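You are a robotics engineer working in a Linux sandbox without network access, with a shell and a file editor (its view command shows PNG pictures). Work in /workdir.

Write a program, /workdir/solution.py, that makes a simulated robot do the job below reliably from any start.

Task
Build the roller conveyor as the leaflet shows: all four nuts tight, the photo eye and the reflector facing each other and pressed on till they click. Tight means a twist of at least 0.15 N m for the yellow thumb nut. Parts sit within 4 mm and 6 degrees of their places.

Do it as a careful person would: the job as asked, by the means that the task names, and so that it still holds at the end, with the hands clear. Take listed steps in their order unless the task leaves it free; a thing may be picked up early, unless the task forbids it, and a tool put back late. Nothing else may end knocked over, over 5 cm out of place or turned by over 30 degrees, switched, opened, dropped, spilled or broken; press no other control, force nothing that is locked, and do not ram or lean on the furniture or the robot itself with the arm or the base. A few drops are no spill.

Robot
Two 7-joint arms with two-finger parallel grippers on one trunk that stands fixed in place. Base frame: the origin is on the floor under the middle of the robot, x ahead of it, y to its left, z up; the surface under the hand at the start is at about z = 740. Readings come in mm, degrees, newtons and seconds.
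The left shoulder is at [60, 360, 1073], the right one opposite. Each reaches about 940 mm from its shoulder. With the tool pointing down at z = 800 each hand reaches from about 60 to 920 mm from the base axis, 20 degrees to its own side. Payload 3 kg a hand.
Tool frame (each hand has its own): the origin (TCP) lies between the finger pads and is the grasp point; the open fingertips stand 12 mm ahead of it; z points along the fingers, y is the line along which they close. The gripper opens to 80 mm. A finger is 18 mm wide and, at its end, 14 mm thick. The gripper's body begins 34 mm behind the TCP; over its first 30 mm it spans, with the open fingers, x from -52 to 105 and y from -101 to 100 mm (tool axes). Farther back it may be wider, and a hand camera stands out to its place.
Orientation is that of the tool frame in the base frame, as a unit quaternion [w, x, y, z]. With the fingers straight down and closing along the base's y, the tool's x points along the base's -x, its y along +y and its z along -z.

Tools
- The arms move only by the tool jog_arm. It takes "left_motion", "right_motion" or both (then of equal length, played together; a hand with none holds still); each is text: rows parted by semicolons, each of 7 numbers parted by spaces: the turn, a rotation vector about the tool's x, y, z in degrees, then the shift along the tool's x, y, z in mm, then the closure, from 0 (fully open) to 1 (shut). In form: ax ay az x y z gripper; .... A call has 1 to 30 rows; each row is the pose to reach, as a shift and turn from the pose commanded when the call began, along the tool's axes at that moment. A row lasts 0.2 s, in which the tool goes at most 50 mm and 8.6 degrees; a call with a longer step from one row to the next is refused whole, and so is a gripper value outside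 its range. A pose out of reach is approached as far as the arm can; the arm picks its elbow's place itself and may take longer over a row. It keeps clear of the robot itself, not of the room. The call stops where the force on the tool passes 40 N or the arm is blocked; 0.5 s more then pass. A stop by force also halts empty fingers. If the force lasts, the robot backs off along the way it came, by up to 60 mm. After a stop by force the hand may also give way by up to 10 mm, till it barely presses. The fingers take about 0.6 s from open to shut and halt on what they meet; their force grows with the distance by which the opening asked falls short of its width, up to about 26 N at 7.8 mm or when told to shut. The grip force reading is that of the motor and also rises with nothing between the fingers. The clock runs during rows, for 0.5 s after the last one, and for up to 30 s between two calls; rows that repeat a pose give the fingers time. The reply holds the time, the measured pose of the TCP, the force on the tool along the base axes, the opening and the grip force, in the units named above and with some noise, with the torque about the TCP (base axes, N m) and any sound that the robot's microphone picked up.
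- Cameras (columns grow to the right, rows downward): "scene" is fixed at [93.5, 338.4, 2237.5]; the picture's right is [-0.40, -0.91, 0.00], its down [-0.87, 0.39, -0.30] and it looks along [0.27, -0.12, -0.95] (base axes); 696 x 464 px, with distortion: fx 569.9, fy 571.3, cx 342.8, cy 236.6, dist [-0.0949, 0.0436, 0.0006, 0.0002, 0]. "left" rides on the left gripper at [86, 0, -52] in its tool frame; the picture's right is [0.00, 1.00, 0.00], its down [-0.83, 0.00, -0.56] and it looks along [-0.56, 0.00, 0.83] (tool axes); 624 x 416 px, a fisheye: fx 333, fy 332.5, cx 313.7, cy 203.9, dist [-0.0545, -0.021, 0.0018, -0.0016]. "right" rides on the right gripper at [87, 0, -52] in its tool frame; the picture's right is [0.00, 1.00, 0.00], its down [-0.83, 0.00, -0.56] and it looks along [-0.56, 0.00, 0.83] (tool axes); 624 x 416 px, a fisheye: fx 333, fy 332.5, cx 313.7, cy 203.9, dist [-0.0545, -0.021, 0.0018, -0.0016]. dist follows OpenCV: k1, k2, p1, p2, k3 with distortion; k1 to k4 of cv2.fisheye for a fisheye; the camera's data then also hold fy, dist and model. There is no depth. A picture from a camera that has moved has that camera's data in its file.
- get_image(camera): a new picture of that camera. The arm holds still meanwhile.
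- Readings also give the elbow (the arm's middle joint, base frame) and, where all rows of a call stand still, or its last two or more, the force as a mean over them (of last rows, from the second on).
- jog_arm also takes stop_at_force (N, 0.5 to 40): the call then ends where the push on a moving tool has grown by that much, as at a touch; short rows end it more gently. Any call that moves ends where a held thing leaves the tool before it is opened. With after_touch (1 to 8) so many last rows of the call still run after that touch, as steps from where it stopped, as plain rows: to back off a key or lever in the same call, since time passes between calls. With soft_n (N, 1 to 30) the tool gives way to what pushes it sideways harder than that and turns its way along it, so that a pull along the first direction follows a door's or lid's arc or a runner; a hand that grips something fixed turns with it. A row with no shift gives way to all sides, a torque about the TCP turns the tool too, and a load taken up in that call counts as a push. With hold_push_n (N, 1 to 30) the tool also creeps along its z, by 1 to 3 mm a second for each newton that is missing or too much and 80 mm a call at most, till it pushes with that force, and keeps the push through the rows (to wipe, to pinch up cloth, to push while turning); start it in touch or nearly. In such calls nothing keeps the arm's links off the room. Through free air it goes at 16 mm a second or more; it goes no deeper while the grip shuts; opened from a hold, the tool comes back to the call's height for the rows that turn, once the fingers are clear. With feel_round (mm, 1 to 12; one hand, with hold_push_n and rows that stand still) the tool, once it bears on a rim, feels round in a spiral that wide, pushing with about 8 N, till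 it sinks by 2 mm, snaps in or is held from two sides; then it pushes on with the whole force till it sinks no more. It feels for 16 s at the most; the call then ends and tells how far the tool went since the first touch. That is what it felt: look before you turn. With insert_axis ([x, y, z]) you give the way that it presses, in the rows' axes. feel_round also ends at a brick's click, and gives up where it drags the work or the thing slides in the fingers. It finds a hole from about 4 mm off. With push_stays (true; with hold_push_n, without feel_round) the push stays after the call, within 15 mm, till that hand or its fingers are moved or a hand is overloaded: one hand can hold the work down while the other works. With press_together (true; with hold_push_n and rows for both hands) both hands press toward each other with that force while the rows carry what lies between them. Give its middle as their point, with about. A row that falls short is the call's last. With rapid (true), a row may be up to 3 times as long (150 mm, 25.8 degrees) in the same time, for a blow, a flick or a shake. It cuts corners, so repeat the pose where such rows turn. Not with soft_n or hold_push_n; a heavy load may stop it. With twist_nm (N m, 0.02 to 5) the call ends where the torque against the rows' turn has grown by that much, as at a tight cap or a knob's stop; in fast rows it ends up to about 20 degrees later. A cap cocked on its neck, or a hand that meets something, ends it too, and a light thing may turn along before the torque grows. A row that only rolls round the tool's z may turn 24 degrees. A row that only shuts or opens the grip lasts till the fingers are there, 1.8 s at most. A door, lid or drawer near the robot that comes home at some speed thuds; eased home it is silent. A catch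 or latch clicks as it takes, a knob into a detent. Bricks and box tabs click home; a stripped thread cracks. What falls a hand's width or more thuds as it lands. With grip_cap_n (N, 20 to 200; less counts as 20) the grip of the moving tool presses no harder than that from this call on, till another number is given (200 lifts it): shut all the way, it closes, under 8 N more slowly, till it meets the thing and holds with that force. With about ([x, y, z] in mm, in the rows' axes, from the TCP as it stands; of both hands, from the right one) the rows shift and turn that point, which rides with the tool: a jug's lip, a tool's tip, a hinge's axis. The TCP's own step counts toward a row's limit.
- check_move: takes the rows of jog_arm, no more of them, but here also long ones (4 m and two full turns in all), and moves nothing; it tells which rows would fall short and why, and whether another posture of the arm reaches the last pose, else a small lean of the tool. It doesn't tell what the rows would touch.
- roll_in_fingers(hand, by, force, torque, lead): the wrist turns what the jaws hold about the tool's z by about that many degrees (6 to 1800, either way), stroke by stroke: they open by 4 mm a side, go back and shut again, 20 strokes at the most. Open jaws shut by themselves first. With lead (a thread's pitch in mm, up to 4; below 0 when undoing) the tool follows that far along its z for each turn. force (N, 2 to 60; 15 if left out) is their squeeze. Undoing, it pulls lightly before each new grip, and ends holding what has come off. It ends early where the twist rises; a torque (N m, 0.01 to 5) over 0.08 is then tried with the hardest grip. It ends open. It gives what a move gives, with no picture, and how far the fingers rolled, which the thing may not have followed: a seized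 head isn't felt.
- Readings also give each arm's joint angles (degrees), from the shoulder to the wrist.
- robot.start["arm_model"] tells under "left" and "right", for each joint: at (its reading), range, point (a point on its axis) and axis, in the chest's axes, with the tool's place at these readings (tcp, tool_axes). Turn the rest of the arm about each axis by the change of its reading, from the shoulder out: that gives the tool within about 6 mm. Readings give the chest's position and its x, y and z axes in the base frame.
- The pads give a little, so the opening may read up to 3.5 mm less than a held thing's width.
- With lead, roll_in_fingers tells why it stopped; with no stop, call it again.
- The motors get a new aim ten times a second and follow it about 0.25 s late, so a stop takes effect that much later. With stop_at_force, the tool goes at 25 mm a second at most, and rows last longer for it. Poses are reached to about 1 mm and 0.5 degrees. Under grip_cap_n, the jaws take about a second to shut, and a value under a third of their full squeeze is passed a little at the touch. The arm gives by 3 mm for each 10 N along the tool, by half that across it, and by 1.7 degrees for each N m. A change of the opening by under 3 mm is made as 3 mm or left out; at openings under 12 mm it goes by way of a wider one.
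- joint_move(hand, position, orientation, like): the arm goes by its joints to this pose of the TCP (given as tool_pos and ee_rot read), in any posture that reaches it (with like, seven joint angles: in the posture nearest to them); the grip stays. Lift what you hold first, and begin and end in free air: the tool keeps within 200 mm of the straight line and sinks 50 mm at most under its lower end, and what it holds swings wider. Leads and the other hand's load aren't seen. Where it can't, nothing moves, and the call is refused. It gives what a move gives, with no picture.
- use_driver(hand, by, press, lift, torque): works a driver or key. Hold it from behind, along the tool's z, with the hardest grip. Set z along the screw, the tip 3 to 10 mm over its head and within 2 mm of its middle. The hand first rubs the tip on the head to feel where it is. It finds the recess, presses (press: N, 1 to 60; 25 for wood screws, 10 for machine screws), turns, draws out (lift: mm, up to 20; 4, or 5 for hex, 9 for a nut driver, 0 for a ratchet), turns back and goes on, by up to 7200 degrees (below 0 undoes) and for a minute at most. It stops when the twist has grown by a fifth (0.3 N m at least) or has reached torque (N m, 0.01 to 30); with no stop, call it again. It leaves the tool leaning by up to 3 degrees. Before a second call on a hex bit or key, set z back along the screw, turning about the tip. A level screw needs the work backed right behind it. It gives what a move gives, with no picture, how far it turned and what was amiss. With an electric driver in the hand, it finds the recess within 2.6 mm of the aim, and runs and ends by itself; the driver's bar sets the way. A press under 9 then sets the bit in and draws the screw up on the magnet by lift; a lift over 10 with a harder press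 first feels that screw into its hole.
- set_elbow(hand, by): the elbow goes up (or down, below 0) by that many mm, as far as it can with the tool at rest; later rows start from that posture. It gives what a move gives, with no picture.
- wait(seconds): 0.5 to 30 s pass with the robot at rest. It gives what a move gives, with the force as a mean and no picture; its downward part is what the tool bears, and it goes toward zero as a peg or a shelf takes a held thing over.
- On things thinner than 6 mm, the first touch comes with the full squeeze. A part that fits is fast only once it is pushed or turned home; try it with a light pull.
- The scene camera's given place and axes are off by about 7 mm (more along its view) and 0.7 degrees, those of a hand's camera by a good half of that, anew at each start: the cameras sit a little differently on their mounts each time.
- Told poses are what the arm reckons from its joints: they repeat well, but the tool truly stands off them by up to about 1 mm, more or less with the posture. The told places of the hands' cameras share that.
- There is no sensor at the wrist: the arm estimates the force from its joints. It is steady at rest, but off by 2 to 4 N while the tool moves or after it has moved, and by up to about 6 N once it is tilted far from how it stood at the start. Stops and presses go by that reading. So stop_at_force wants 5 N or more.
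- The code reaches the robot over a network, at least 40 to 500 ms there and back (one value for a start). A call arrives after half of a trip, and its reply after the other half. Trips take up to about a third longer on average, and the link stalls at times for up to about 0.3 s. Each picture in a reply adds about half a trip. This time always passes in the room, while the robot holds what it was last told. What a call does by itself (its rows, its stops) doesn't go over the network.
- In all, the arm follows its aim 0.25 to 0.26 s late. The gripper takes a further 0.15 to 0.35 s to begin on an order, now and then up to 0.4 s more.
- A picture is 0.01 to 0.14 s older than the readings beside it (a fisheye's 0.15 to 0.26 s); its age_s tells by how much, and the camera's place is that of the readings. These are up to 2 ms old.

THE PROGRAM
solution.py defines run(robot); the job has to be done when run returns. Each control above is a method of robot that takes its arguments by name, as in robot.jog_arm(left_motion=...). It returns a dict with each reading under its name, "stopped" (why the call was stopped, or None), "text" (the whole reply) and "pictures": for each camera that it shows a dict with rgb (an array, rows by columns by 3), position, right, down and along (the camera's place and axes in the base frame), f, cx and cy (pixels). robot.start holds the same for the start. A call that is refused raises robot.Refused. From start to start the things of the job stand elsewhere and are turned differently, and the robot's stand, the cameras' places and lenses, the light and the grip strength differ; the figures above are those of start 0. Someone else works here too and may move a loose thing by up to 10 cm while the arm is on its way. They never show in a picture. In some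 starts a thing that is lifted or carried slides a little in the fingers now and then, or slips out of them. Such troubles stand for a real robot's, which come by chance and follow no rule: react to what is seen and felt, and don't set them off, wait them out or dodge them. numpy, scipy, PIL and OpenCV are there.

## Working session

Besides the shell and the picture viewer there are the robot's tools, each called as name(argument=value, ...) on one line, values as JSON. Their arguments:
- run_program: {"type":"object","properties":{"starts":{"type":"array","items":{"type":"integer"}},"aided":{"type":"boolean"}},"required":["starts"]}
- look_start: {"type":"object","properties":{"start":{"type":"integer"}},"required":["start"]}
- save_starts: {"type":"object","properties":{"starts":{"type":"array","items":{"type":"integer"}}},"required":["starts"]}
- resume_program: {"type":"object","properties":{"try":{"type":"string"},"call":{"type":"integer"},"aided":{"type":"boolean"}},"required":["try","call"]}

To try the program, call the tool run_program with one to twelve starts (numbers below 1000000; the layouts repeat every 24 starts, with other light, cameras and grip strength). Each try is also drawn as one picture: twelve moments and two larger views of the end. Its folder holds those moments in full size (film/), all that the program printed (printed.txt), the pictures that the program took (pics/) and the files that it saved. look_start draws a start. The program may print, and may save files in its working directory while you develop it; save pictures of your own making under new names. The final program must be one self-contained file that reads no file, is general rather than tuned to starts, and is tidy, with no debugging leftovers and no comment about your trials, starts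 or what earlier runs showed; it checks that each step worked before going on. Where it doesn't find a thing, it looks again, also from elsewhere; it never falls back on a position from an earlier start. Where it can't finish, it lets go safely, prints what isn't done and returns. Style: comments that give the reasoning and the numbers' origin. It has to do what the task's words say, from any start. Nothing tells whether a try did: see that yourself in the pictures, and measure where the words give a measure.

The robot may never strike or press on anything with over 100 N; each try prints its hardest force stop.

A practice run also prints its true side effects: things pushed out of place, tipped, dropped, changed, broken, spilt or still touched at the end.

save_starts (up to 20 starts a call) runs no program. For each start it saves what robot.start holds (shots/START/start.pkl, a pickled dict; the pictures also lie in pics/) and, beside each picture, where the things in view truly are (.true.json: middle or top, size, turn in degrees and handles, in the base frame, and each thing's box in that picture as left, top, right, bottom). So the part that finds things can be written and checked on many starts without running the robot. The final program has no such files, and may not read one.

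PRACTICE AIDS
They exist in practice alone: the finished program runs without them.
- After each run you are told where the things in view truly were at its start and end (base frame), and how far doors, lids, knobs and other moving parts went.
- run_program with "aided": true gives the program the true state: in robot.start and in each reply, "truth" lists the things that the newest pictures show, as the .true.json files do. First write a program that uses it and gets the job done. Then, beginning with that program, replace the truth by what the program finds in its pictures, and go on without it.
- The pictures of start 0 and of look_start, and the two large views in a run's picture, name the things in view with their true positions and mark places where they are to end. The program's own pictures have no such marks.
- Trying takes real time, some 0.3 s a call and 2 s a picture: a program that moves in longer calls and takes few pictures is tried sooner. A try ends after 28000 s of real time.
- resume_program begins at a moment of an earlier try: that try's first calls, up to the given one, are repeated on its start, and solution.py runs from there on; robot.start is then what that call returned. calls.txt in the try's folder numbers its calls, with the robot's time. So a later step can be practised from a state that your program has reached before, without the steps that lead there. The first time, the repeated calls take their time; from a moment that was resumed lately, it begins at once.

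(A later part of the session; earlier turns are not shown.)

```bash
cd /workdir; cat src/30_kin.py src/40_plate.py src/45_shapes.py
```

```text
class Kinematics:
    """The arm's chain as robot.start describes it, for choosing postures and foreseeing reach."""

    def __init__(self, model, chest):
        self.at = np.array(model["at"], float)
        self.low, self.high = np.array(model["range"], float).T
        self.axis = np.array(model["axis"], float) @ chest[:3, :3].T
        self.axis /= norm(self.axis)[:, None]
        self.point = apply(chest, model["point"])
        u, _, vt = np.linalg.svd(np.array(model["tool_axes"], float).T)
        self.tool = chest @ pose(model["tcp"], u @ vt)
        self.shoulder = self.point[0]
        self.sense = np.sign(self.axis[0, 2])       # the left arm counts its turns mirrored
        self.cross = np.array([np.cross(np.eye(3), a) for a in self.axis])

    def forward(self, q):
        """For postures (n, 7): the tool's place and axes, and each joint's point and axis."""
        angle = np.radians(q - self.at)
        R, t = np.tile(np.eye(3), (len(q), 1, 1)), np.zeros((len(q), 3))
        points, axes = [], []
        for j, K in enumerate(self.cross):
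            points.append(R @ self.point[j] + t)
            axes.append(R @ self.axis[j])
            a = angle[:, j, None, None]
            R = R @ (np.eye(3) + np.sin(a) * K + (1 - np.cos(a)) * (K @ K))
            t = points[-1] - R @ self.point[j]
        return R @ self.tool[:3, 3] + t, R @ self.tool[:3, :3], np.stack(points, 1), np.stack(axes, 1)

    def poses(self, q):
        return np.array([pose(p, R) for p, R in zip(*self.forward(q)[:2])])

    def solve(self, T, seed=None):
        """Postures for the poses T (n, 4, 4) with the elbow upright, and whether each is reached."""
        p, R = T[:, :3, 3], T[:, :3, :3]
        if seed is None:
            out = p - self.shoulder
            azimuth = np.degrees(np.arctan2(out[:, 1], out[:, 0]))
            yaw = np.degrees(np.arctan2(-R[:, 0, 1], R[:, 1, 1]))
            middle = (self.low[6] + self.high[6]) / 2
            q = np.tile([0.0, 20, 0, 120, 0, 45, 0], (len(T), 1))
            q[:, 0] = self.sense * azimuth
            q[:, 6] = middle + wrap(self.sense * (azimuth - yaw) - middle)
        else:
            q = seed + np.zeros((len(T), 7))
        low, high = self.low + 4, self.high - 4
        high[3] -= 4                                # a folded forearm would meet the upper arm
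        low[3] += 22                                # a straight elbow leaves no reach to correct with
        for step in range(40):
            tp, tR, points, axes = self.forward(q)
            error = np.hstack([(p - tp) / 300, Rotation.from_matrix(R @ tR.transpose(0, 2, 1)).as_rotvec()])
            J = np.concatenate([np.cross(axes, tp[:, None] - points) / 300, axes], 2).transpose(0, 2, 1)
            # The spare freedom keeps joint 3 near zero, which holds the elbow over the arm, off the walls.
            weight = np.array([0, 0, 0.06, 0, 0.015, 0, 0]) * (1 if step < 30 else 0.05)
            H = J.transpose(0, 2, 1) @ J + np.diag(weight ** 2 + 1e-3)
            g = np.einsum("nij,ni->nj", J, error) - weight ** 2 * np.radians(q)
            pinned = ((q <= low) & (g < 0)) | ((q >= high) & (g > 0))
            H += pinned[:, :, None] * np.eye(7) * 1e3
            dq = np.degrees(np.linalg.solve(H, g[..., None])[..., 0])
            q = np.clip(q + dq * np.minimum(1, 20 / np.maximum(np.abs(dq).max(1, keepdims=True), 1e-9)), low, high)
        return q, norm(error) < 0.004

    def strain(self, q):
        """A cost for postures near a limit or with a twisted wrist, where the robot swings the elbow far out."""
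        slack = np.minimum(q - self.low - 22 * (np.arange(7) == 3), self.high - q)
        wrist = q[:, 6] - (self.low[6] + self.high[6]) / 2
        twist = (q[:, 2] / 25) ** 2 + (q[:, 4] / 60) ** 2 + (wrist / 300) ** 2
        return ((np.maximum(30 - slack, 0) / 20) ** 2).sum(1) + twist

    def gap(self, q, obstacles):
        """How far the forearm and the wrist keep from the obstacles, as balls that are largest at the elbow."""
        p, R, points, _ = self.forward(q)
        forearm = points[:, 3, None] + np.linspace(0, 1, 6)[:, None] * (points[:, 4] - points[:, 3])[:, None]
        balls = np.concatenate([forearm, (p - 215 * R[..., 2])[:, None]], 1)
        return (obstacles.gap(balls) - (130, 115, 90, 65, 65, 65, 65)).min(1)
def darkness(grey, size):
    """How much darker than its surroundings each spot narrower than `size` pixels is, from 0 to 1."""
    around = cv2.morphologyEx(grey, cv2.MORPH_CLOSE, np.ones((size, size), np.uint8))
    return np.clip(1 - grey / np.maximum(around, 25), 0, 1)


def holes_shown(view, plate, spots):
    """Whether a hole shows at each of these spots of the plate: darker than the sheet on all four sides."""
    middle, *beside = (view.sample(view.rgb, view.project(spots + plate[:3, :2] @ d)).mean(-1)
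                       for d in ((0, 0), (6, 0), (-6, 0), (0, 6), (0, -6)))
    return middle < 0.8 * np.min(beside, 0)


def backdrop(view, plate, points, screens):
    """What lies behind these points in a picture, as two weights: for the open bench, and for a covered hole.

    The frame is as grey as some of the parts, so before the screens grey counts by half, and before
    the plate just where it hides the holes."""
    spots = sheet(plate, (np.arange(41) - 20) * PITCH, (np.arange(54) - 26.5) * PITCH)
    table = np.where(screens.hide(view.eye, spots + 2 * Z)[..., None], (0.5, 0), (1, 0))
    holes = table[13:-13, 13:-13]
    holes[holes[..., 0] == 1] = (0, 1)
    holes[holes_shown(view, plate, spots[13:-13, 13:-13])] = 0
    eye, rays = apply(inv(plate), view.eye), (points - view.eye) @ plate[:3, :3]
    cells = np.rint((eye - rays * eye[2] / rays[..., 2:])[..., :2] / PITCH + (20, 26.5)).astype(int)
    return table[cells[..., 0].clip(0, 40), cells[..., 1].clip(0, 53)].transpose(2, 0, 1)


def holes_through(boxes, views, plate):
    """Whether the plate's holes show where these boxes would hide them; a few may seem to by chance."""
    holes = sheet(plate, HOLE_X, HOLE_Y)
    shown = [holes_shown(view, plate, holes)[boxes.hide(view.eye, holes + 2 * Z, -2.5) & view.sees(holes)] for view in views]
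    return sum(map(np.sum, shown)) > 0.15 * sum(map(len, shown)) + 5


def find_plate(view):
    """The plate's pose by sliding its hole pattern over a top view, and the share of holes that fit."""
    xs, ys = np.arange(-330.0, 330), np.arange(-480.0, 480)
    grey = view.rgb.astype(np.float32).mean(2)

    def holes_on(frame):
        uv = view.project(sheet(frame, xs, ys))
        return (np.minimum(darkness(view.sample(grey, uv), 9), 0.4) * view.inside(uv)).astype(np.float32)

    # The grid's spectrum gives its turn and its apparent pitch, and so the plate's distance.
    frame = pose((630, 0, BENCH + PLATE_LEVEL))
    spectrum = np.abs(np.fft.fft2(holes_on(frame), (2048, 2048)))
    yaw, scale = np.meshgrid(np.arange(-40, 40, 0.1), np.arange(0.9, 1.1, 0.002))
    wave = 2048 / (PITCH * scale) * np.exp(1j * np.radians(yaw))
    power = np.prod([ndimage.map_coordinates(spectrum, [w.real, w.imag], order=1, mode="grid-wrap")
                     for w in (wave, wave * 1j)], 0)
    k = power.argmax()
    level = view.eye[2] + (frame[2, 3] - view.eye[2]) / scale.flat[k]
    frame = pose((630, 0, level), rot(Z, yaw.flat[k]))
    pattern = np.zeros((221, 385), np.float32)
    for x in HOLE_X:
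        pattern[int(round(110 + x)), np.round(192 + HOLE_Y).astype(int)] = 1
    # A hole is darker than the sheet half a pitch beside it; shadows and edges cancel out this way.
    pattern = cv2.GaussianBlur(pattern - np.roll(pattern, (6, 6), (0, 1)), (0, 0), 1.0)
    score = cv2.matchTemplate(holes_on(frame), pattern, cv2.TM_CCORR)
    i, j = np.unravel_index(score.argmax(), score.shape)
    plate = register(view, frame @ pose((xs[i + 110], ys[j + 192], 0)))[0]
    if plate is None:
        return None, 0.0
    # The grid repeats, so the match may be whole holes off. The right shift is the one in which
    # holes show just where the bars would not hide them.
    spots = sheet(plate, (np.arange(23) - 11) * PITCH, (np.arange(36) - 17.5) * PITCH)
    hole = (holes_shown(view, plate, spots) * 2.0 - 1) * view.inside(view.project(spots))
    choices = []
    for i in range(9):
        for j in range(9):
            T = plate @ pose(((i - 4) * PITCH, (j - 4) * PITCH, 0))
            seen = ~frame_boxes().moved(T).hide(view.eye, spots[i:i + 15, j:j + 28] + 2 * Z)
            choices.append(((hole[i:i + 15, j:j + 28] * seen).sum() / 420, T))
    score, plate = max(choices, key=lambda c: c[0])
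    return plate, score


def register(view, plate):
    """Where the plate is in this view, to about 0.1 mm, given its pose within a third of a pitch.

    Returns the pose and the number of holes it rests on, or (None, 0)."""
    cell = 25
    steps = (np.arange(cell) - cell // 2) * PITCH / cell
    xs, ys = (HOLE_X[:, None] + steps).ravel(), (HOLE_Y[:, None] + steps).ravel()
    holes = sheet(np.eye(4), HOLE_X, HOLE_Y).reshape(-1, 3)
    grey = view.rgb.astype(np.float32).mean(2)
    u, v = np.meshgrid(steps, steps, indexing="ij")
    border = np.maximum(np.abs(u), np.abs(v)) > 4.6

    def cells(image):
        return image.reshape(15, cell, 28, cell).transpose(0, 2, 1, 3).reshape(-1, cell, cell)

    change = np.zeros(6)
    for attempt in range(4):
        T = plate @ nudge(change)
        uv = view.project(sheet(T, xs, ys))
        top = view.sample(grey, uv)
        seen = cells(view.inside(uv)).all((1, 2))
        if seen.sum() < 20:
            return None, 0
        if attempt == 0:
            mean = cells(darkness(top, 17))[seen].mean(0)
            change[:2] = [np.angle((mean * np.exp(2j * np.pi * w / PITCH)).sum()) * PITCH / (2 * np.pi) for w in (u, v)]
            continue
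        patch = cells(top)
        bright = np.maximum(np.median(patch[:, border], 1), 20)[:, None, None]
        dark = 1 - patch / bright
        weight = np.clip(dark - 0.2, 0, 0.4) * ~border
        total = weight.sum((1, 2)) + 1e-6
        du, dv = (weight * u).sum((1, 2)) / total, (weight * v).sum((1, 2)) / total
        area = total / 0.4 * (PITCH / cell) ** 2
        # Only whole holes on a clean piece of sheet count: a half hidden one would seem displaced.
        good = seen & (area > 9) & (area < 34) & (np.percentile(np.abs(dark[:, border]), 96, 1) < 0.22)
        if good.sum() < 14:
            return None, 0
        found = view.project(apply(T, holes + np.c_[du, dv, 0 * du]))[good]

        def error(c):
            # The weak pull toward the given pose only matters where few holes are seen.
            return np.r_[(view.project(apply(plate @ nudge(c), holes[good])) - found).ravel(), c[:3] / 15, c[3:] / 1.5]

        fit = least_squares(error, change, loss="cauchy", f_scale=0.4)
        change = fit.x
        count = int((norm(fit.fun[:-6].reshape(-1, 2)) < 0.6).sum())
    return (plate @ nudge(change), count) if count >= 14 else (None, 0)


def fit_mount(sightings):
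    """The plate's pose and the camera's error on its mount, from (camera pose, plate as it seemed) pairs.

    The scales are the scatter of single sightings and, for the mount, what the task says of it."""
    def plate(x):
        return pose(x[:3], rot(Z, x[3]))

    def error(x):
        misses = [inv(plate(x)) @ T @ nudge(x[4:]) @ inv(T) @ seen for T, seen in sightings]
        misses = [np.r_[M[:3, 3] / 0.3, turn_vector(M[:3, :3]) / 0.1] for M in misses]
        return np.r_[np.ravel(misses), (x[2] - BENCH - PLATE_LEVEL) / 2, x[4:] / [3, 3, 7, 0.3, 0.3, 0.3]]

    first = sightings[0][1]
    x = least_squares(error, np.r_[first[:3, 3], heading(first[:3, 0]), np.zeros(6)], loss="soft_l1").x
    return plate(x), nudge(x[4:])
class Prism:
    """A convex piece of a part: its face planes, and sample points on its edges and faces."""

    def __init__(self, outline, low, high, colour, T=np.eye(4)):
        a = np.c_[outline, np.zeros(len(outline))]
        b = np.roll(a, -1, 0)
        side = np.cross(b - a, Z) / norm(b - a)[:, None]
        edges, faces = [], []           # (point, tangent, one face's normal, the other's), (point, normal)

        def steps(length, spacing):
            n = max(int(length / spacing), 1)
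            return (np.arange(n) + 0.5) / n

        marks = np.diff(np.r_[0, np.cumsum(norm(b - a))] // 3)      # about one edge point in 3 mm all round
        for i, n in enumerate(side):
            length = norm(b[i] - a[i])
            if high - low > 1:
                edges += [(a[i] + Z * (low + s * (high - low)), Z, side[i - 1], n) for s in steps(high - low, 3)]
                if length > 5 or (i % 3 == 0 and len(a) > 8):
                    faces += [(a[i] + t * (b[i] - a[i]) + Z * (low + s * (high - low)), n)
                              for s in steps(high - low, 5) for t in steps(length, 5)]
            for z, cap in ((low, -Z), (high, Z)) if marks[i] or high - low < 1 else ():
                edges += [(a[i] + t * (b[i] - a[i]) + z * Z, (b[i] - a[i]) / length, n, cap) for t in steps(length, 3)]
        corner, span = a.min(0), a.max(0) - a.min(0)
        for p in (corner + span * (s, t, 0) for s in steps(span[0], 4) for t in steps(span[1], 4)):
            if (((p - a) * side).sum(1) < -1).all():
                faces += [(p + low * Z, -Z), (p + high * Z, Z)]
        self.edges, self.faces = np.array(edges) @ T[:3, :3].T, np.array(faces).reshape(-1, 2, 3) @ T[:3, :3].T
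        self.edges[:, 0] += T[:3, 3]
        self.faces[:, 0] += T[:3, 3]
        self.normals = np.vstack([side, -Z, Z]) @ T[:3, :3].T
        self.offsets = np.r_[(side * a).sum(1), -low, high] + self.normals @ T[:3, 3]
        self.colour = colour
        middle, half = T @ pose(corner + span / 2 + Z * (low + high) / 2), (span + Z * (high - low)) / 2
        # Two crossed boxes cover a thick drum more closely than one.
        cuts = [(1, 0.71, 1), (0.71, 1, 1)] if len(a) > 8 and half[0] > 9 and half[2] > 2 else [(1, 1, 1)]
        self.boxes = Boxes((middle, half * cut) for cut in cuts if half.min() > 0.5)

    def hides(self, eye, points):
        room, rate = self.offsets - 0.02 - self.normals @ eye, (points - eye) @ self.normals.T + 1e-9
        t = room / rate
        enter, leave = np.where(rate < 0, t, 0).max(1), np.where(rate > 0, t, 9).min(1)
        return (enter < leave) & (enter < 0.999)


def block(xs, ys, zs, colour, bevel=0.0):
    corners = np.array([(xs[0], ys[0]), (xs[1], ys[0]), (xs[1], ys[1]), (xs[0], ys[1])], float)
    if bevel:
        corners = [c + bevel * unit(corners[(i + d) % 4] - c) for i, c in enumerate(corners) for d in (-1, 1)]
    return Prism(corners, *zs, colour)


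def drum(radius, axis, span, colour, at=(0, 0, 0)):
    angle = np.arange(30) * np.pi / 15
    R = np.eye(3) if axis is Z else rot(Y, 90)
    return Prism(radius * np.c_[np.cos(angle), np.sin(angle)], *span, colour, pose(at, R))


class Shape:
    """A part's form as prisms. Those thinner than a millimetre are marks on it, such as the mouth of a hole."""

    def __init__(self, *pieces):
        self.pieces = pieces
        self.boxes = sum((p.boxes for p in pieces), Boxes())
        self.edges = np.vstack([p.edges for p in pieces])
        self.faces = np.vstack([p.faces for p in pieces])
        self.edge_colour = np.concatenate([np.full(len(p.edges), p.colour) for p in pieces])
        self.face_colour = np.concatenate([np.full(len(p.faces), p.colour) for p in pieces])

    def open_to(self, view, T, points, screens):
        eye = apply(inv(T), view.eye)
        seen = view.sees(apply(T, points) + 0.8 * unit(view.eye - T[:3, 3]), screens)
        for piece in self.pieces:
            seen &= ~piece.hides(eye, points)
        return seen

    def outline(self, view, T, screens):
        """The edge points that show: place, outward direction in the picture, and the colour inside the rim."""
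        p, tangent, one, other = self.edges.transpose(1, 0, 2)
        toward = unit(apply(inv(T), view.eye) - p)
        a, b = (one * toward).sum(1), (other * toward).sum(1)
        rim = (a > 0) != (b > 0)
        crease = (np.minimum(a, b) > 0.25) & ((one * other).sum(1) < 0.5)
        keep = np.flatnonzero(rim | crease)
        keep = keep[self.open_to(view, T, p[keep], screens)]
        uv = view.project(apply(T, p[keep]))
        along = unit(view.project(apply(T, p[keep] + 0.1 * tangent[keep])) - uv)
        normal = along[:, ::-1] * (1, -1)
        outward = view.project(apply(T, p[keep] + 0.1 * (one + other)[keep])) - uv
        normal *= np.sign((normal * outward).sum(1) + 1e-12)[:, None]
        return p[keep], normal, self.edge_colour[keep] * rim[keep]

    def exposure(self, view, T, screens):
        """The share of the part's near side that the picture shows."""
        p, n = self.faces.transpose(1, 0, 2)
        facing = p[(unit(apply(inv(T), view.eye) - p) * n).sum(1) > 0.3]
        return self.open_to(view, T, facing, screens).mean()

    def likeness(self, views, T, screens=None, alone=False, shaded=False):
        """How well the part's colours show where it would be (0 to 1).

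        alone: and not all round it too. shaded: under the hand, where white may look grey and grey black."""
        found, colours = [np.zeros(0)], [np.zeros(0, int)]
        for view in views:
            p, n = self.faces.transpose(1, 0, 2)
            keep = np.flatnonzero(((unit(apply(inv(T), view.eye) - p) * n).sum(1) > 0.3) & (self.face_colour != ANY))
            keep = keep[self.open_to(view, T, p[keep], screens)]
            for colour in set(self.face_colour[keep]):
                mine = p[keep[self.face_colour[keep] == colour]]
                sought = PLAIN if shaded and colour in (GREY, WHITE) else colour
                found.append(view.shows(sought, view.project(apply(T, mine))[None])[0])
                colours.append(np.full(len(mine), colour))
            if alone:
                p, normal, colour = self.outline(view, T, screens)
                main = self.pieces[0].colour
                beyond = view.project(apply(T, p)) + normal * 3 * view.focal / norm(view.eye - T[:3, 3])
                if (colour == main).any():
                    found.append(1 - view.shows(main, beyond[None, colour == main])[0])
                    colours.append(np.full(len(found[-1]), ANY))
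        found, colours = np.concatenate(found), np.concatenate(colours)
        if not len(found):
            return 0.0
        # Small patches of another colour, like the lens, tell a part's ends apart, so they count for more.
        weight = 1 / np.sqrt(np.bincount(colours)[colours] + 5)
        return float(found @ weight / weight.sum())


def fit(shape, T, views, doubt, axes=np.eye(3), screens=None, trust=0.0):
    """Moves a shape from the pose T till its edges lie on those of the pictures.

    doubt is how far T may be off along and about `axes` (mm, degrees; 0 holds it fixed). Returns the
    pose and how well it shows there (0 to 1), by the share of edge points that found an edge and by
    the colours. Shade and glare change colours, so the more trust that it is there, the less they count."""
    doubt = np.array(doubt, float)
    free = np.flatnonzero(doubt)
    centre = pose(T[:3, 3], axes)
    dice = np.random.default_rng(0)

    def posed(x):
        change = np.zeros(6)
        change[free] = x * doubt[free]
        return centre @ nudge(change) @ inv(centre) @ T

    x, share = np.zeros(len(free)), 0.0
    for width in (1.0, 0.3, 0.0, 0.0):
        traces = [(view, *shape.outline(view, posed(x), screens)) for view in views]
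        traces = [t for t in traces if len(t[1]) > 3]
        if sum(len(t[1]) for t in traces) < 12:
            return T, 0.0
        here, near = posed(x), [posed(x + 0.01 * e) for e in np.eye(len(x))]
        slopes = np.vstack([np.stack([((view.project(apply(N, p)) - view.project(apply(here, p))) * normal).sum(1)
                                      for N in near], 1) for view, p, normal, _ in traces]) / 0.01
        reach = int(np.clip(2.5 * width * np.percentile(norm(slopes), 90), 4, 60))
        strength, evidence = (np.vstack(e) for e in zip(*(
            across_edges(view, view.project(apply(here, p)), normal, colour, reach) for view, p, normal, colour in traces)))
        rows = np.arange(len(slopes))
        if width:
            # A random search that narrows round its best guesses is not caught by a stray edge nearby.
            step, spread = np.zeros(len(x)), np.full(len(x), width)
            for _ in range(5):
                blur = max(0.25 * np.median(norm(slopes * spread)), 0.6)
                profile = ndimage.gaussian_filter1d(evidence, 2 * blur, axis=1) * np.sqrt(1 + blur * blur)
                tries = step + spread * dice.standard_normal((500, len(x)))
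                at = np.clip(np.rint(2 * (tries @ slopes.T + reach)).astype(int), 0, 4 * reach)
                score = profile[rows, at].mean(1) - 0.004 * ((x + tries) ** 2).sum(1)
                best = tries[np.argsort(-score)[:20]]
                step, spread = best[:6].mean(0), 0.3 * spread + 0.8 * best.std(0)
        else:
            offsets = np.arange(-2 * reach, 2 * reach + 1) / 2
            peak = np.clip((strength * np.exp(-offsets ** 2 / 8)).argmax(1), 3, len(offsets) - 4)
            hill = strength[rows[:, None], peak[:, None] + np.arange(-3, 4)]
            hill = np.maximum(hill - 0.5 * hill.max(1, keepdims=True), 1e-6)
            miss = offsets[peak] + hill @ np.arange(-3, 4) / 2 / hill.sum(1)
            sure, step = np.clip(evidence[rows, peak], 0, 1), np.zeros(len(x))
            for _ in range(6):
                # Neighbouring points err together, so each counts as if it were good to only 2 pixels.
                weight = sure / (1 + ((miss - slopes @ step) / 0.6) ** 2) / 4
                stiffness = slopes.T @ (weight[:, None] * slopes) + np.eye(len(x))
                step = np.linalg.solve(stiffness, slopes.T @ (weight * miss) - x)
            found = (np.abs(miss - slopes @ step) < 1.2) & (sure > 0.2)
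            # A long part that has slid along x still fits on its sides, so its ends have to show by themselves.
            ends = (slopes[:, 0] / np.abs(slopes[:, 0]).max()) ** 2
            share = np.clip(2 * (found @ ends + 1.5) / (ends.sum() + 1.5) - 0.2 if trust else 1, 0, found.mean())
        x = x + step
    return posed(x), np.sqrt(share * (trust + (1 - trust) * shape.likeness(views, posed(x), screens, shaded=trust > 0)))


def across_edges(view, uv, normal, colours, reach):
    """On lines across the edge points, in half pixels: the picture's slope, and the evidence for this edge."""
    lines = uv[:, None] + np.arange(-2 * reach - 3, 2 * reach + 4)[:, None] / 2 * normal[:, None]
    rgb = view.sample(view.smooth, lines)
    strength = norm(rgb[:, 4:-2] - rgb[:, 2:-4])
    evidence = strength / (strength + 0.05 * (norm(rgb[:, 3:-3]) + 60))
    for colour in set(colours) - {ANY}:
        mine = colours == colour
        tint = view.shows(colour, lines[mine])
        evidence[mine] = 0.7 * evidence[mine] + 0.6 * (tint[:, :-6] - tint[:, 6:])
    return strength, evidence * view.inside(lines[:, 3:-3])
```

```bash
cd /workdir; cat src/50_parts.py src/55_search.py
```

```text
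UPRIGHT = np.eye(3)


class Kind:
    """A sort of part.

    rests: the turns in which it can lie; twins: the turns that leave it looking the same;
    bulk: the half sizes of its body without pins or tabs; grips: (the hand's pose in the part's
    frame, the width between the pads, a cost, whether the part can be mounted in this grip);
    rise: how far over its seat it is clear of the frame; push: the force that seats it."""

    def __init__(self, name, count, colour, shape, rests, twins=(UPRIGHT,), bulk=(), grips=(), rise=0.0, push=0.0):
        self.name, self.count, self.colour, self.shape, self.rests = name, count, colour, shape, rests
        self.twins = np.array([pose(R=R) for R in twins])
        self.bulk, self.rise, self.push = np.array(bulk, float), rise, push
        self.grips, self.widths, self.costs, self.mounts = (np.array([grip[i] for grip in grips]) for i in range(4))
        self.corners = np.vstack([apply(B, half * CORNERS) for B, half in shape.boxes.items])

    def lying(self, R, x=0.0, y=0.0, level=BENCH):
        return pose((x, y, level - (self.corners @ R[2]).min()), R)


PITCHES = (0, -15, 15, -30, 30, -45, 45)
END_FOR_END = (UPRIGHT, rot(Z, 180))


def side_grips(off_middle, heights, width):
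    """For a part that has fallen on its side. Off the middle, they leave room beside them for the other hand."""
    return [(pose(R=rot(X, -90) @ R) @ pose((off_middle, 0, z), hand_down()), width, z / 6, False)
            for z in heights for R in END_FOR_END]


def roller(name, count, colour):
    ends = [drum(radius, X, sorted((s * a, s * b)), tint)
            for s in (-1, 1) for radius, a, b, tint in ((10.4, 40, 43, BLACK), (3, 43, 56.5, ANY))]
    # With the TCP 5 mm over the axle the fingers just pass between two rollers in their slots.
    grips = [(pose((x, 0, z), hand_down(0, pitch)), 22, (x / 35) ** 2 + (z - 5) / 4, True)
             for x in (0, -14, 14, -28, 28) for z in (5, 7) for pitch in PITCHES]
    # One that has fallen among other things may only show an end.
    grips += [(pose((x, 0, z), hand_down(0, pitch)), 22, z / 3, False)
              for x in (-36, 36) for z in (6, 9) for pitch in PITCHES + (-58, 58)]
    return Kind(name, count, colour, Shape(drum(11, X, (-40, 40), colour), *ends), [UPRIGHT],
                [rot(X, roll) @ R for roll in (0, -8, 8, -15, 15) for R in END_FOR_END], (43, 11, 11), grips, 17, 6)


def sensor(name, colour, shape, face, thickness, on_face, on_back):
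    """The sensors lie on their sides and stand on the posts, so the hand takes them at a slant.

    One that has fallen may lie on its face or back, with its head sunk by the degrees that its form gives."""
    def around(centre, R, width, cost, mounts):
        return [(pose(centre, R @ rot(Y, pitch)) @ pose((0, 0, -9)), width, cost, mounts) for pitch in range(0, 360, 15)]

    grips = []
    for R in END_FOR_END:
        for z, cost in ((4.5, 0), (9, 0.4), (12, 1)):
            grips += around((face, 0, z), R @ rot(Z, 90), thickness, cost, True)
            grips += around((0, 0, z), R, 24, cost, True)
    for R in (rot(X, 90), rot(X, -90)):
        grips += around((0, 0, 0), R, 42, 0.5, False)
    lying = [(90, 0), (-90, 0), (180, on_back)] + [(0, sunk) for sunk in on_face]
    rests = [rot(Y, 90 + sunk) @ rot(Z, turn) for turn, sunk in lying] + [UPRIGHT, rot(X, 180)]
    return Kind(name, 1, colour, shape, rests, bulk=(12 + 2 * face, 12, 21), grips=grips, rise=15, push=15)


# The parts as measured in close pictures. Long ones lie along their x; the two sensors stand along
# their z and look along their x.
BLUE_ROLLER, GREY_ROLLER = roller("blue roller", 2, BLUE), roller("grey roller", 6, GREY)
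RAIL = Kind(
    "guide rail", 2, WHITE,
    Shape(block((-148, 148), (-7, 7), (-8, 8), WHITE),
          *(drum(3.7, Z, (z - 0.1, z + 0.1), ANY, (x, 0, 0)) for x in (-114, 114) for z in (-8, 8))),
    [UPRIGHT, rot(X, 90)], END_FOR_END, (148, 7, 8),
    # Held off its middle toward the camera, the rail shows its near hole in the picture.
    [(pose((x, 0, 9), hand_down(0, pitch)), 14, ((x + 30) / 35) ** 2, x < 0 and abs(pitch) < 20)
     for x in (-38, -54, -70, 0) for pitch in PITCHES] + side_grips(40, (8, 12), 16), 28, 8)
NUT = Kind(
    "thumb nut", 4, YELLOW,
    Shape(drum(11.9, Z, (-3, 8), YELLOW), drum(8, Z, (-7.9, -3), ANY), drum(8, Z, (-8, -7.9), PLAIN),
          *(drum(3.1, Z, (z, z + 0.1), ANY) for z in (-8.1, 8))),
    [UPRIGHT, rot(X, 180), rot(Y, 90)], [rot(Z, yaw) for yaw in range(0, 360, 10)], (12.3, 12.3, 8),
    [(pose((0, 0, z), hand_down(0, pitch)), 24.6, (z - 7) / 4, pitch == 0 and z < 10)
     for z in (7, 9.5, 13) for pitch in PITCHES + (-8, 8, -22, 22)]
    + [(pose((0, 0, -8.5), hand_down(0, 180 + pitch)), 24.6, 1, False) for pitch in PITCHES[:5]]        # on its back
    # These four turn it by a quarter: from its back onto its rim, and from there onto its foot.
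    + [(pose((-5 * np.sign(pitch), 0, z), hand_down(0, pitch)), 24.6, 1.5, False)
       for z, pitch in ((9.5, 45), (9.5, -45), (-9, 135), (-9, -135))]
    + side_grips(0, (13, 17), 16), 13, 5)
STOP = Kind(
    "end stop", 1, RED,
    Shape(block((-45, 45), (-10, 10), (-23.7, 23.7), RED),
          *(block(xs, (-4, 4), (-12.9, 3.4), RED) for xs in ((-58, -45), (45, 58)))),
    [UPRIGHT, rot(X, 90), rot(X, 180)], END_FOR_END, (45, 10, 23.7),
    [(pose((x, 0, 17), hand_down(0, pitch)), 20, (x / 20) ** 2, abs(x) < 20 and abs(pitch) < 20)
     for x in (0, -16, 16, -32, 32) for pitch in PITCHES] + side_grips(33, (6, 11, 15.5), 47.4), 18, 15)
EYE = sensor("photo eye", BLACK, Shape(
    block((-11.8, 11.8), (-11.6, 11.6), (-20.8, 20), BLACK, 1.2),
    drum(9, X, (11.8, 16), RED, (0, 0, 7))), 2.1, 27.8, (0, -12.6), 0)
REFLECTOR = sensor("reflector", ORANGE, Shape(
    block((-11.8, 11.8), (-11.6, 11.6), (-20.8, -11), ORANGE, 1.2),
    block((-6.6, 6.8), (-11.6, 11.6), (-11, 20), ORANGE, 0.8),
    block((6.8, 7.1), (-10, 10), (-7.5, 19), GREY)), 0.2, 13.7, (9.2,), 9.5)
TRAY = Kind("tray", 2, WOOD, Shape(block((-90, 90), (-39, 39), (-4, 4), WOOD)), [UPRIGHT])
TRAY_PEGS = Boxes(box((-80, 80), ys, (4, 9)) for ys in ((-37, -25), (25, 37)))
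ROLLERS, SENSORS = (BLUE_ROLLER, GREY_ROLLER), (REFLECTOR, EYE)
PARTS = (RAIL, STOP, REFLECTOR, NUT, BLUE_ROLLER, GREY_ROLLER, EYE)


class Thing:
    def __init__(self, kind, T):
        self.kind, self.T = kind, T
        self.misses = 0         # failed tries to take it; each asks for more room at the next
        self.sought = False     # whether it has been looked for since it was lost

    def boxes(self):
        return (self.kind.shape.boxes + (TRAY_PEGS if self.kind is TRAY else Boxes())).moved(self.T)

    def gap_to(self, other):
        return self.boxes().gap(apply(other.T, other.kind.corners)).min()


def all_boxes(things):
    return sum((thing.boxes() for thing in things), Boxes())


def leaflet_steps(blue_slots, reflector_side):
    """Steps 2 to 7 of the leaflet: for each sort of part its seats in the frame, in working order."""
    # Each grey roller goes next to one that is in, so that few have to pass between two neighbours.
    grey_slots = sorted(set(range(8)) - set(blue_slots), key=lambda i: min(abs(i - j) for j in blue_slots))
    middle = np.mean(STUD_Y)

    def post(side):
        return [pose((side * POST_X, POST_Y, POST_SEAT + 21), rot(Z, 90 + 90 * side))]

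    return [(BLUE_ROLLER, [pose((0, SLOT_Y[i], AXLE)) for i in blue_slots]),
            (GREY_ROLLER, [pose((0, SLOT_Y[i], AXLE)) for i in grey_slots]),
            (RAIL, [pose((x, middle, BAR_TOP + 8), rot(Z, 90)) for x in (BAR_X, -BAR_X)]),
            (NUT, [pose((x, y, BAR_TOP + 24)) for x in (BAR_X, -BAR_X) for y in STUD_Y]),
            (STOP, [pose((0, STOP_Y, STOP_SEAT + 23.7))]),
            (REFLECTOR, post(reflector_side)), (EYE, post(-reflector_side))]
class Chart:
    """The pictures laid over one another on a level, in the frame's axes, to search for outlines in."""
    STEP = 2.0

    def __init__(self, views, plate, level, xs, ys, screens):
        self.xs, self.ys = np.arange(*xs, self.STEP), np.arange(*ys, self.STEP)
        self.frame = pose((*plate[:2, 3], level), plate[:3, :3])
        points = sheet(self.frame, self.xs, self.ys)
        self.layers = []
        for view in views:
            toward = view.eye - points
            # A steep, near view shows a thing best and displaces its top least.
            weight = view.sees(points, screens) * (toward[..., 2] / norm(toward)) ** 6 * (400 / toward[..., 2]) ** 2
            layer = view.project(points), weight, *backdrop(view, plate, points, screens)
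            self.layers.append((view, *(image.astype(np.float32) for image in layer)))
        self.weight = sum(layer[2] for layer in self.layers)

    def shows(self, *colours):
        """From 1 where one of the colours shows to -1 where none does; 0 where nothing was seen."""
        total = 0
        for view, uv, weight, bench, hole in self.layers:
            # On the plate a thing lies in the frame's shade, so how light it looks tells nothing.
            tints = (view.shows(c, uv) * bench + view.shows(PLAIN, uv) * hole if c in COLOURLESS else view.shows(c, uv)
                     for c in colours)
            total += weight * np.minimum(sum(tints), 1)
        return (2 * total - self.weight) / (self.weight + 1e-3)

    def peaks(self, image, stencil, reach, yaws, least):
        """The poses at which stencil(x, y) fits the image, the best first."""
        grid = np.arange(-reach, reach + 1, self.STEP)
        best, turn = np.full(image.shape, -9, np.float32), np.zeros(image.shape)
        for yaw in yaws:
            kernel = stencil(*(sheet(np.eye(4), grid, grid) @ rot(Z, yaw)).transpose(2, 0, 1)[:2])
            score = cv2.filter2D(image, -1, kernel.astype(np.float32), borderType=cv2.BORDER_CONSTANT)
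            turn[score > best] = yaw
            best = np.maximum(best, score)
        tops = np.argwhere((best == ndimage.maximum_filter(best, 9)) & (best > least))
        tops = sorted(map(tuple, tops), key=lambda k: -best[k])
        return [self.frame @ pose((self.xs[i], self.ys[j], 0), rot(Z, turn[i, j])) for i, j in tops]


def patch(length, width):
    """A stencil for a patch of this size that stands apart; a perfect fit scores 1."""
    def stencil(x, y):
        out = np.maximum(np.abs(x) - length / 2, np.abs(y) - width / 2)
        inside, around = out < -1, (out > 3) & (out < 9)
        return 0.65 * inside / inside.sum() - 0.35 * around / around.sum()
    return stencil


def best_views(views, point, screens, count=3):
    def merit(view):
        toward = view.eye - point
        around = point + 14 * np.array([X, -X, Y, -Y, Z])
        return view.sees(around, screens).mean() ** 3 * (toward[2] / norm(toward)) ** 2 / norm(toward)
    ranked = sorted(((merit(view), i) for i, view in enumerate(views)), reverse=True)
    return [views[i] for m, i in ranked[:count] if m > 0.08 * ranked[0][0]]


def over_plate(T, frame):
    return frame.gap(np.r_[T[:2, 3], BENCH + 2]) < 0


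def floors(T, screens):
    """What a thing may lie on at this place: the frame's plate, or else the bench or a tray."""
    return (BENCH + 13,) if over_plate(T, screens) else (BENCH, BENCH + 8)


def laid_flat(kind, T, screens, slope=0.045):
    """The pose T set squarely on its floor, or None if it leans or lies at another height."""
    up = max((T[:3, :3] @ rest[2] for rest in kind.rests), key=lambda up: up[2])
    for level in floors(T, screens):
        flat = kind.lying(rot(np.cross(up, Z), np.degrees(1)) @ T[:3, :3], *T[:2, 3], level)
        if norm(up[:2]) < slope and abs(flat[2, 3] - T[2, 3]) < 3:
            return flat
    return None


def settled(kind, T):
    """How a thing comes to lie that is let go at the pose T."""
    flat = laid_flat(kind, unspun(kind, T), Boxes(), 0.3)
    return T if flat is None else flat


def unspun(kind, T):
    """A nut looks the same in any turn about its axis: this picks the one with its y level, as its grips assume."""
    return T @ pose(R=rot(Z, heading(-T[2, :3]))) if kind is NUT else T


def settle_on(kind, T, views, screens, doubt=4.0, trust=0.0):
    """Fits a loose thing near the pose T. Returns its pose and how well it shows there (0 to 1)."""
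    axes = level_frame(T)[:3, :3]
    spin = 0 if kind is NUT and abs(T[2, 2]) > 0.9 else min(25 * doubt / np.abs(kind.corners).max(), 12)
    flat = laid_flat(kind, T, screens)
    # Height and tilt show only in two views or more. A roller often has an end on a tray.
    if flat is None or kind in ROLLERS and len(views) > 1:
        free = 3 if len(views) > 1 else 0.5
        roll = 0 if kind in ROLLERS else free
        T, score = fit(kind.shape, T, views, [doubt, doubt, free, roll, free, spin], axes, screens, trust)
        flat = laid_flat(kind, T, screens)
        if flat is None:
            return T, score
    return fit(kind.shape, flat, views, [doubt, doubt, 0.3, 0, 0, spin], axes, screens, trust)


def recognise(kind, spot, views, screens):
    """The best pose of this kind of thing at a spot that the chart suggests, and its score."""
    views = best_views(views, spot[:3, 3], screens)
    if not views:
        return spot, 0.0
    yaws = range(0, 360, 20) if kind in SENSORS else (0, 180) if kind is STOP else (0,)
    levels = floors(spot, screens)[:2 if kind in ROLLERS else 1]
    trust, fits = 0.3 * over_plate(spot, screens), []       # in the frame's shade the colours tell less
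    for rest in kind.rests:
        # The usual way to lie is favoured, most for the photo eye: on its face it has no lens to match.
        usual = abs(rest[2] @ kind.rests[0][2]) > 0.9
        guesses = [kind.lying(spot[:3, :3] @ rot(Z, yaw) @ rest, *spot[:2, 3], level) for yaw in yaws for level in levels]
        guesses.sort(key=lambda T: -kind.shape.likeness(views[:2], T, screens, alone=True))
        for T in guesses[:2 + 2 * usual]:
            T, score = settle_on(kind, T, views, screens, trust=trust)
            fits.append((score + usual * (0.05 if kind is EYE else 0.02), T, score))
    return max(fits, key=lambda f: f[0])[1:]


def recognise_fallen(kind, spot, views, screens):
    """The same for a thing that may have fallen onto others, and so may lie at any height and slant."""
    views = best_views(views, spot[:3, 3], screens)
    if len(views) < 2:
        return spot, 0.0
    # Its middle is near that of the space in which all views show its colour.
    grid = np.stack(np.meshgrid(*[np.arange(-36, 37, 3.0)] * 3), -1)
    votes = np.prod([view.shows(kind.colour, view.project(spot[:3, 3] + grid)) for view in views], 0)
    middle = spot[:3, 3] + np.average(grid, (0, 1, 2), votes * np.exp(-(norm(grid) / 30) ** 2) + 1e-9)
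    dice, length = np.random.default_rng(0), np.ptp(kind.corners[:, 0])
    if length < 80:
        turns = Rotation.random(400, dice).as_matrix()
    else:       # the chart has told which way a long thing points, and one end is at most 40 mm over the other
        turns = [spot[:3, :3] @ rot(Y, np.degrees(slope / length)) @ R @ rest
                 for slope in range(-40, 41, 10) for R in END_FOR_END for rest in kind.rests]
    guesses = sorted((pose(middle, R) for R in turns), key=lambda T: -kind.shape.likeness(views, T, screens, alone=True))
    fits, turn = [], min(800 / length, 15)
    for T in guesses[:12]:
        for share in (1, 0.4):
            doubt = share * np.array([5, 5, 6, 0 if kind in ROLLERS else 15, turn, 0 if kind is NUT else turn])
            T, score = fit(kind.shape, T, views, doubt, T[:3, :3], screens)
        fits.append((unspun(kind, T), score))
    return max(fits, key=lambda f: f[1])


def right_way_round(kind, T, views, screens):
    """The end stop's body fits either way round when it lies on its side: only its tabs tell which is its foot."""
    turns = [T, T @ pose(R=rot(X, 180))] if kind is STOP and abs(T[2, 2]) < 0.7 else [T]
    return max(turns, key=lambda T: kind.shape.likeness(best_views(views, T[:3, 3], screens), T, screens, alone=True))


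def facing_votes(kind, T, views, screens):
    """Above zero if a sensor's lens or mirror shows in front and not behind; below zero if the other way round."""
    points, normals = kind.shape.pieces[-1].faces.transpose(1, 0, 2)
    points, votes = points[normals[:, 0] > 0.9], 0.0
    colours = (RED,) if kind is EYE else (PLAIN, BENCH_BLUE)        # the mirror may take on the bench's colour
    for view, (sign, P) in product(views, ((1, T), (-1, T @ pose(R=rot(Z, 180))))):
        seen, square_on = points[kind.shape.open_to(view, P, points, screens)], unit(view.eye - P[:3, 3]) @ P[:3, 0]
        if len(seen) and square_on > 0.25:
            shown = sum(view.shows(colour, view.project(apply(P, seen))[None]) for colour in colours)
            votes += sign * square_on * (2 * shown - 1).sum() / len(points)
    return votes


def likely_spots(chart, kind, taken):
    """Where the chart shows a patch of this kind's size and colour, apart from the boxes that are taken."""
    length, width = np.abs(kind.rests[0] @ np.ptp(kind.corners, axis=0))[:2]
    length = 88 if kind is STOP or kind in ROLLERS else length      # without pins and tabs
    yaws = (0,) if kind is NUT else np.arange(0, 180, min(500 / length, 15))
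    image, points = chart.shows(kind.colour), sheet(chart.frame, chart.xs, chart.ys)
    if length < 80:     # a small part may show mostly its lens, its bare metal or the glare on it: these count half
        image = (image + chart.shows(PLAIN, *set(kind.shape.face_colour))) / 2
    for B, half in taken.items:
        covered = (np.abs((points - B[:3, 3]) @ B[:3, :3]) < half + 3 + 20 * np.abs(B[2, :3])).all(-1)
        image[covered] = 0 if kind is TRAY else -0.3                # a tray may go on under the things
    return chart.peaks(image, patch(length, width), 2 * int(np.hypot(length, width) / 4) + 12, yaws, 0.3)


LEAFLET = Shape(block((0, 2), (-210.5, 210.5), (0, 297), WHITE))        # an A3 sheet, leaning back 28 degrees


def find_leaflet(chart, views, screens):
    """The leaflet's pose, by its lower edge: white behind it, and bench before it and beside it."""
    def stencil(x, y):
        inside = (np.abs(y) < 208) & (x > 1) & (x < 14)
        around = ((np.abs(y) < 208) & (x < -1) & (x > -9)) | ((np.abs(np.abs(y) - 228) < 14) & (np.abs(x) < 14))
        return 0.5 * inside / inside.sum() - 0.5 * around / around.sum()

    fits = [fit(LEAFLET, pose((*spot[:2, 3], BENCH), spot[:3, :3] @ rot(Y, LEAFLET_LEAN)), views,
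                [3, 6, 0, 0, 0.3, 1.2], screens=screens, trust=1)
            for spot in chart.peaks(chart.shows(WHITE, GREY), stencil, 246, np.arange(-35, 36, 1.0), 0.4)[:2]]
    T, score = max(fits, key=lambda f: f[1], default=(None, 0))
    return T if score > 0.7 else None


def read_leaflet(view, leaflet):
    """From the panel FROM ABOVE: the slots of the blue rollers, and the side (x) of the reflector's post.

    The panel draws the frame at 0.345 of its size, and its four yellow nuts serve as marks."""
    def on_panel(x, y, shift):
        drawn = np.stack(np.broadcast_arrays(0, 0.345 * y - 135.2, 0.345 * x + 46.7), -1)
        return apply(leaflet, drawn + shift)

    def colour_at(image, points):
        return view.sample(image, view.project(points)) * view.sees(points)

    shifts = np.array(list(product([0], np.arange(-12, 12.1, 0.5), np.arange(-8, 8.1, 0.5))))
    nuts = np.array([(x + a, y + b) for x in (-BAR_X, BAR_X) for y in STUD_Y for a, b in ((7, 0), (-7, 0), (0, 7), (0, -7))])
    shade = shades(view.rgb) - view.neutral
    blueness = shade[..., 1] - shade[..., 0]
    marks = -colour_at(blueness, on_panel(*nuts.T, shifts[:, None])).clip(-1, 0).reshape(-1, 4, 4).mean(2)
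    k = marks.sum(1).argmax()
    slots = colour_at(blueness, on_panel(np.arange(-30, 31, 5.0), SLOT_Y[:, None], shifts[k])).mean(1)
    posts = colour_at(blueness, on_panel(np.array([[-POST_X], [POST_X]]), POST_Y + np.arange(-6, 7, 3.0), shifts[k])).mean(1)
    order = np.argsort(-slots)
    if marks[k].min() < 0.25 or slots[order[1]] - slots[order[2]] < 0.25 or abs(posts[0] - posts[1]) < 0.3:
        return None
    return sorted(order[:2]), 1 if posts[1] < posts[0] else -1
```

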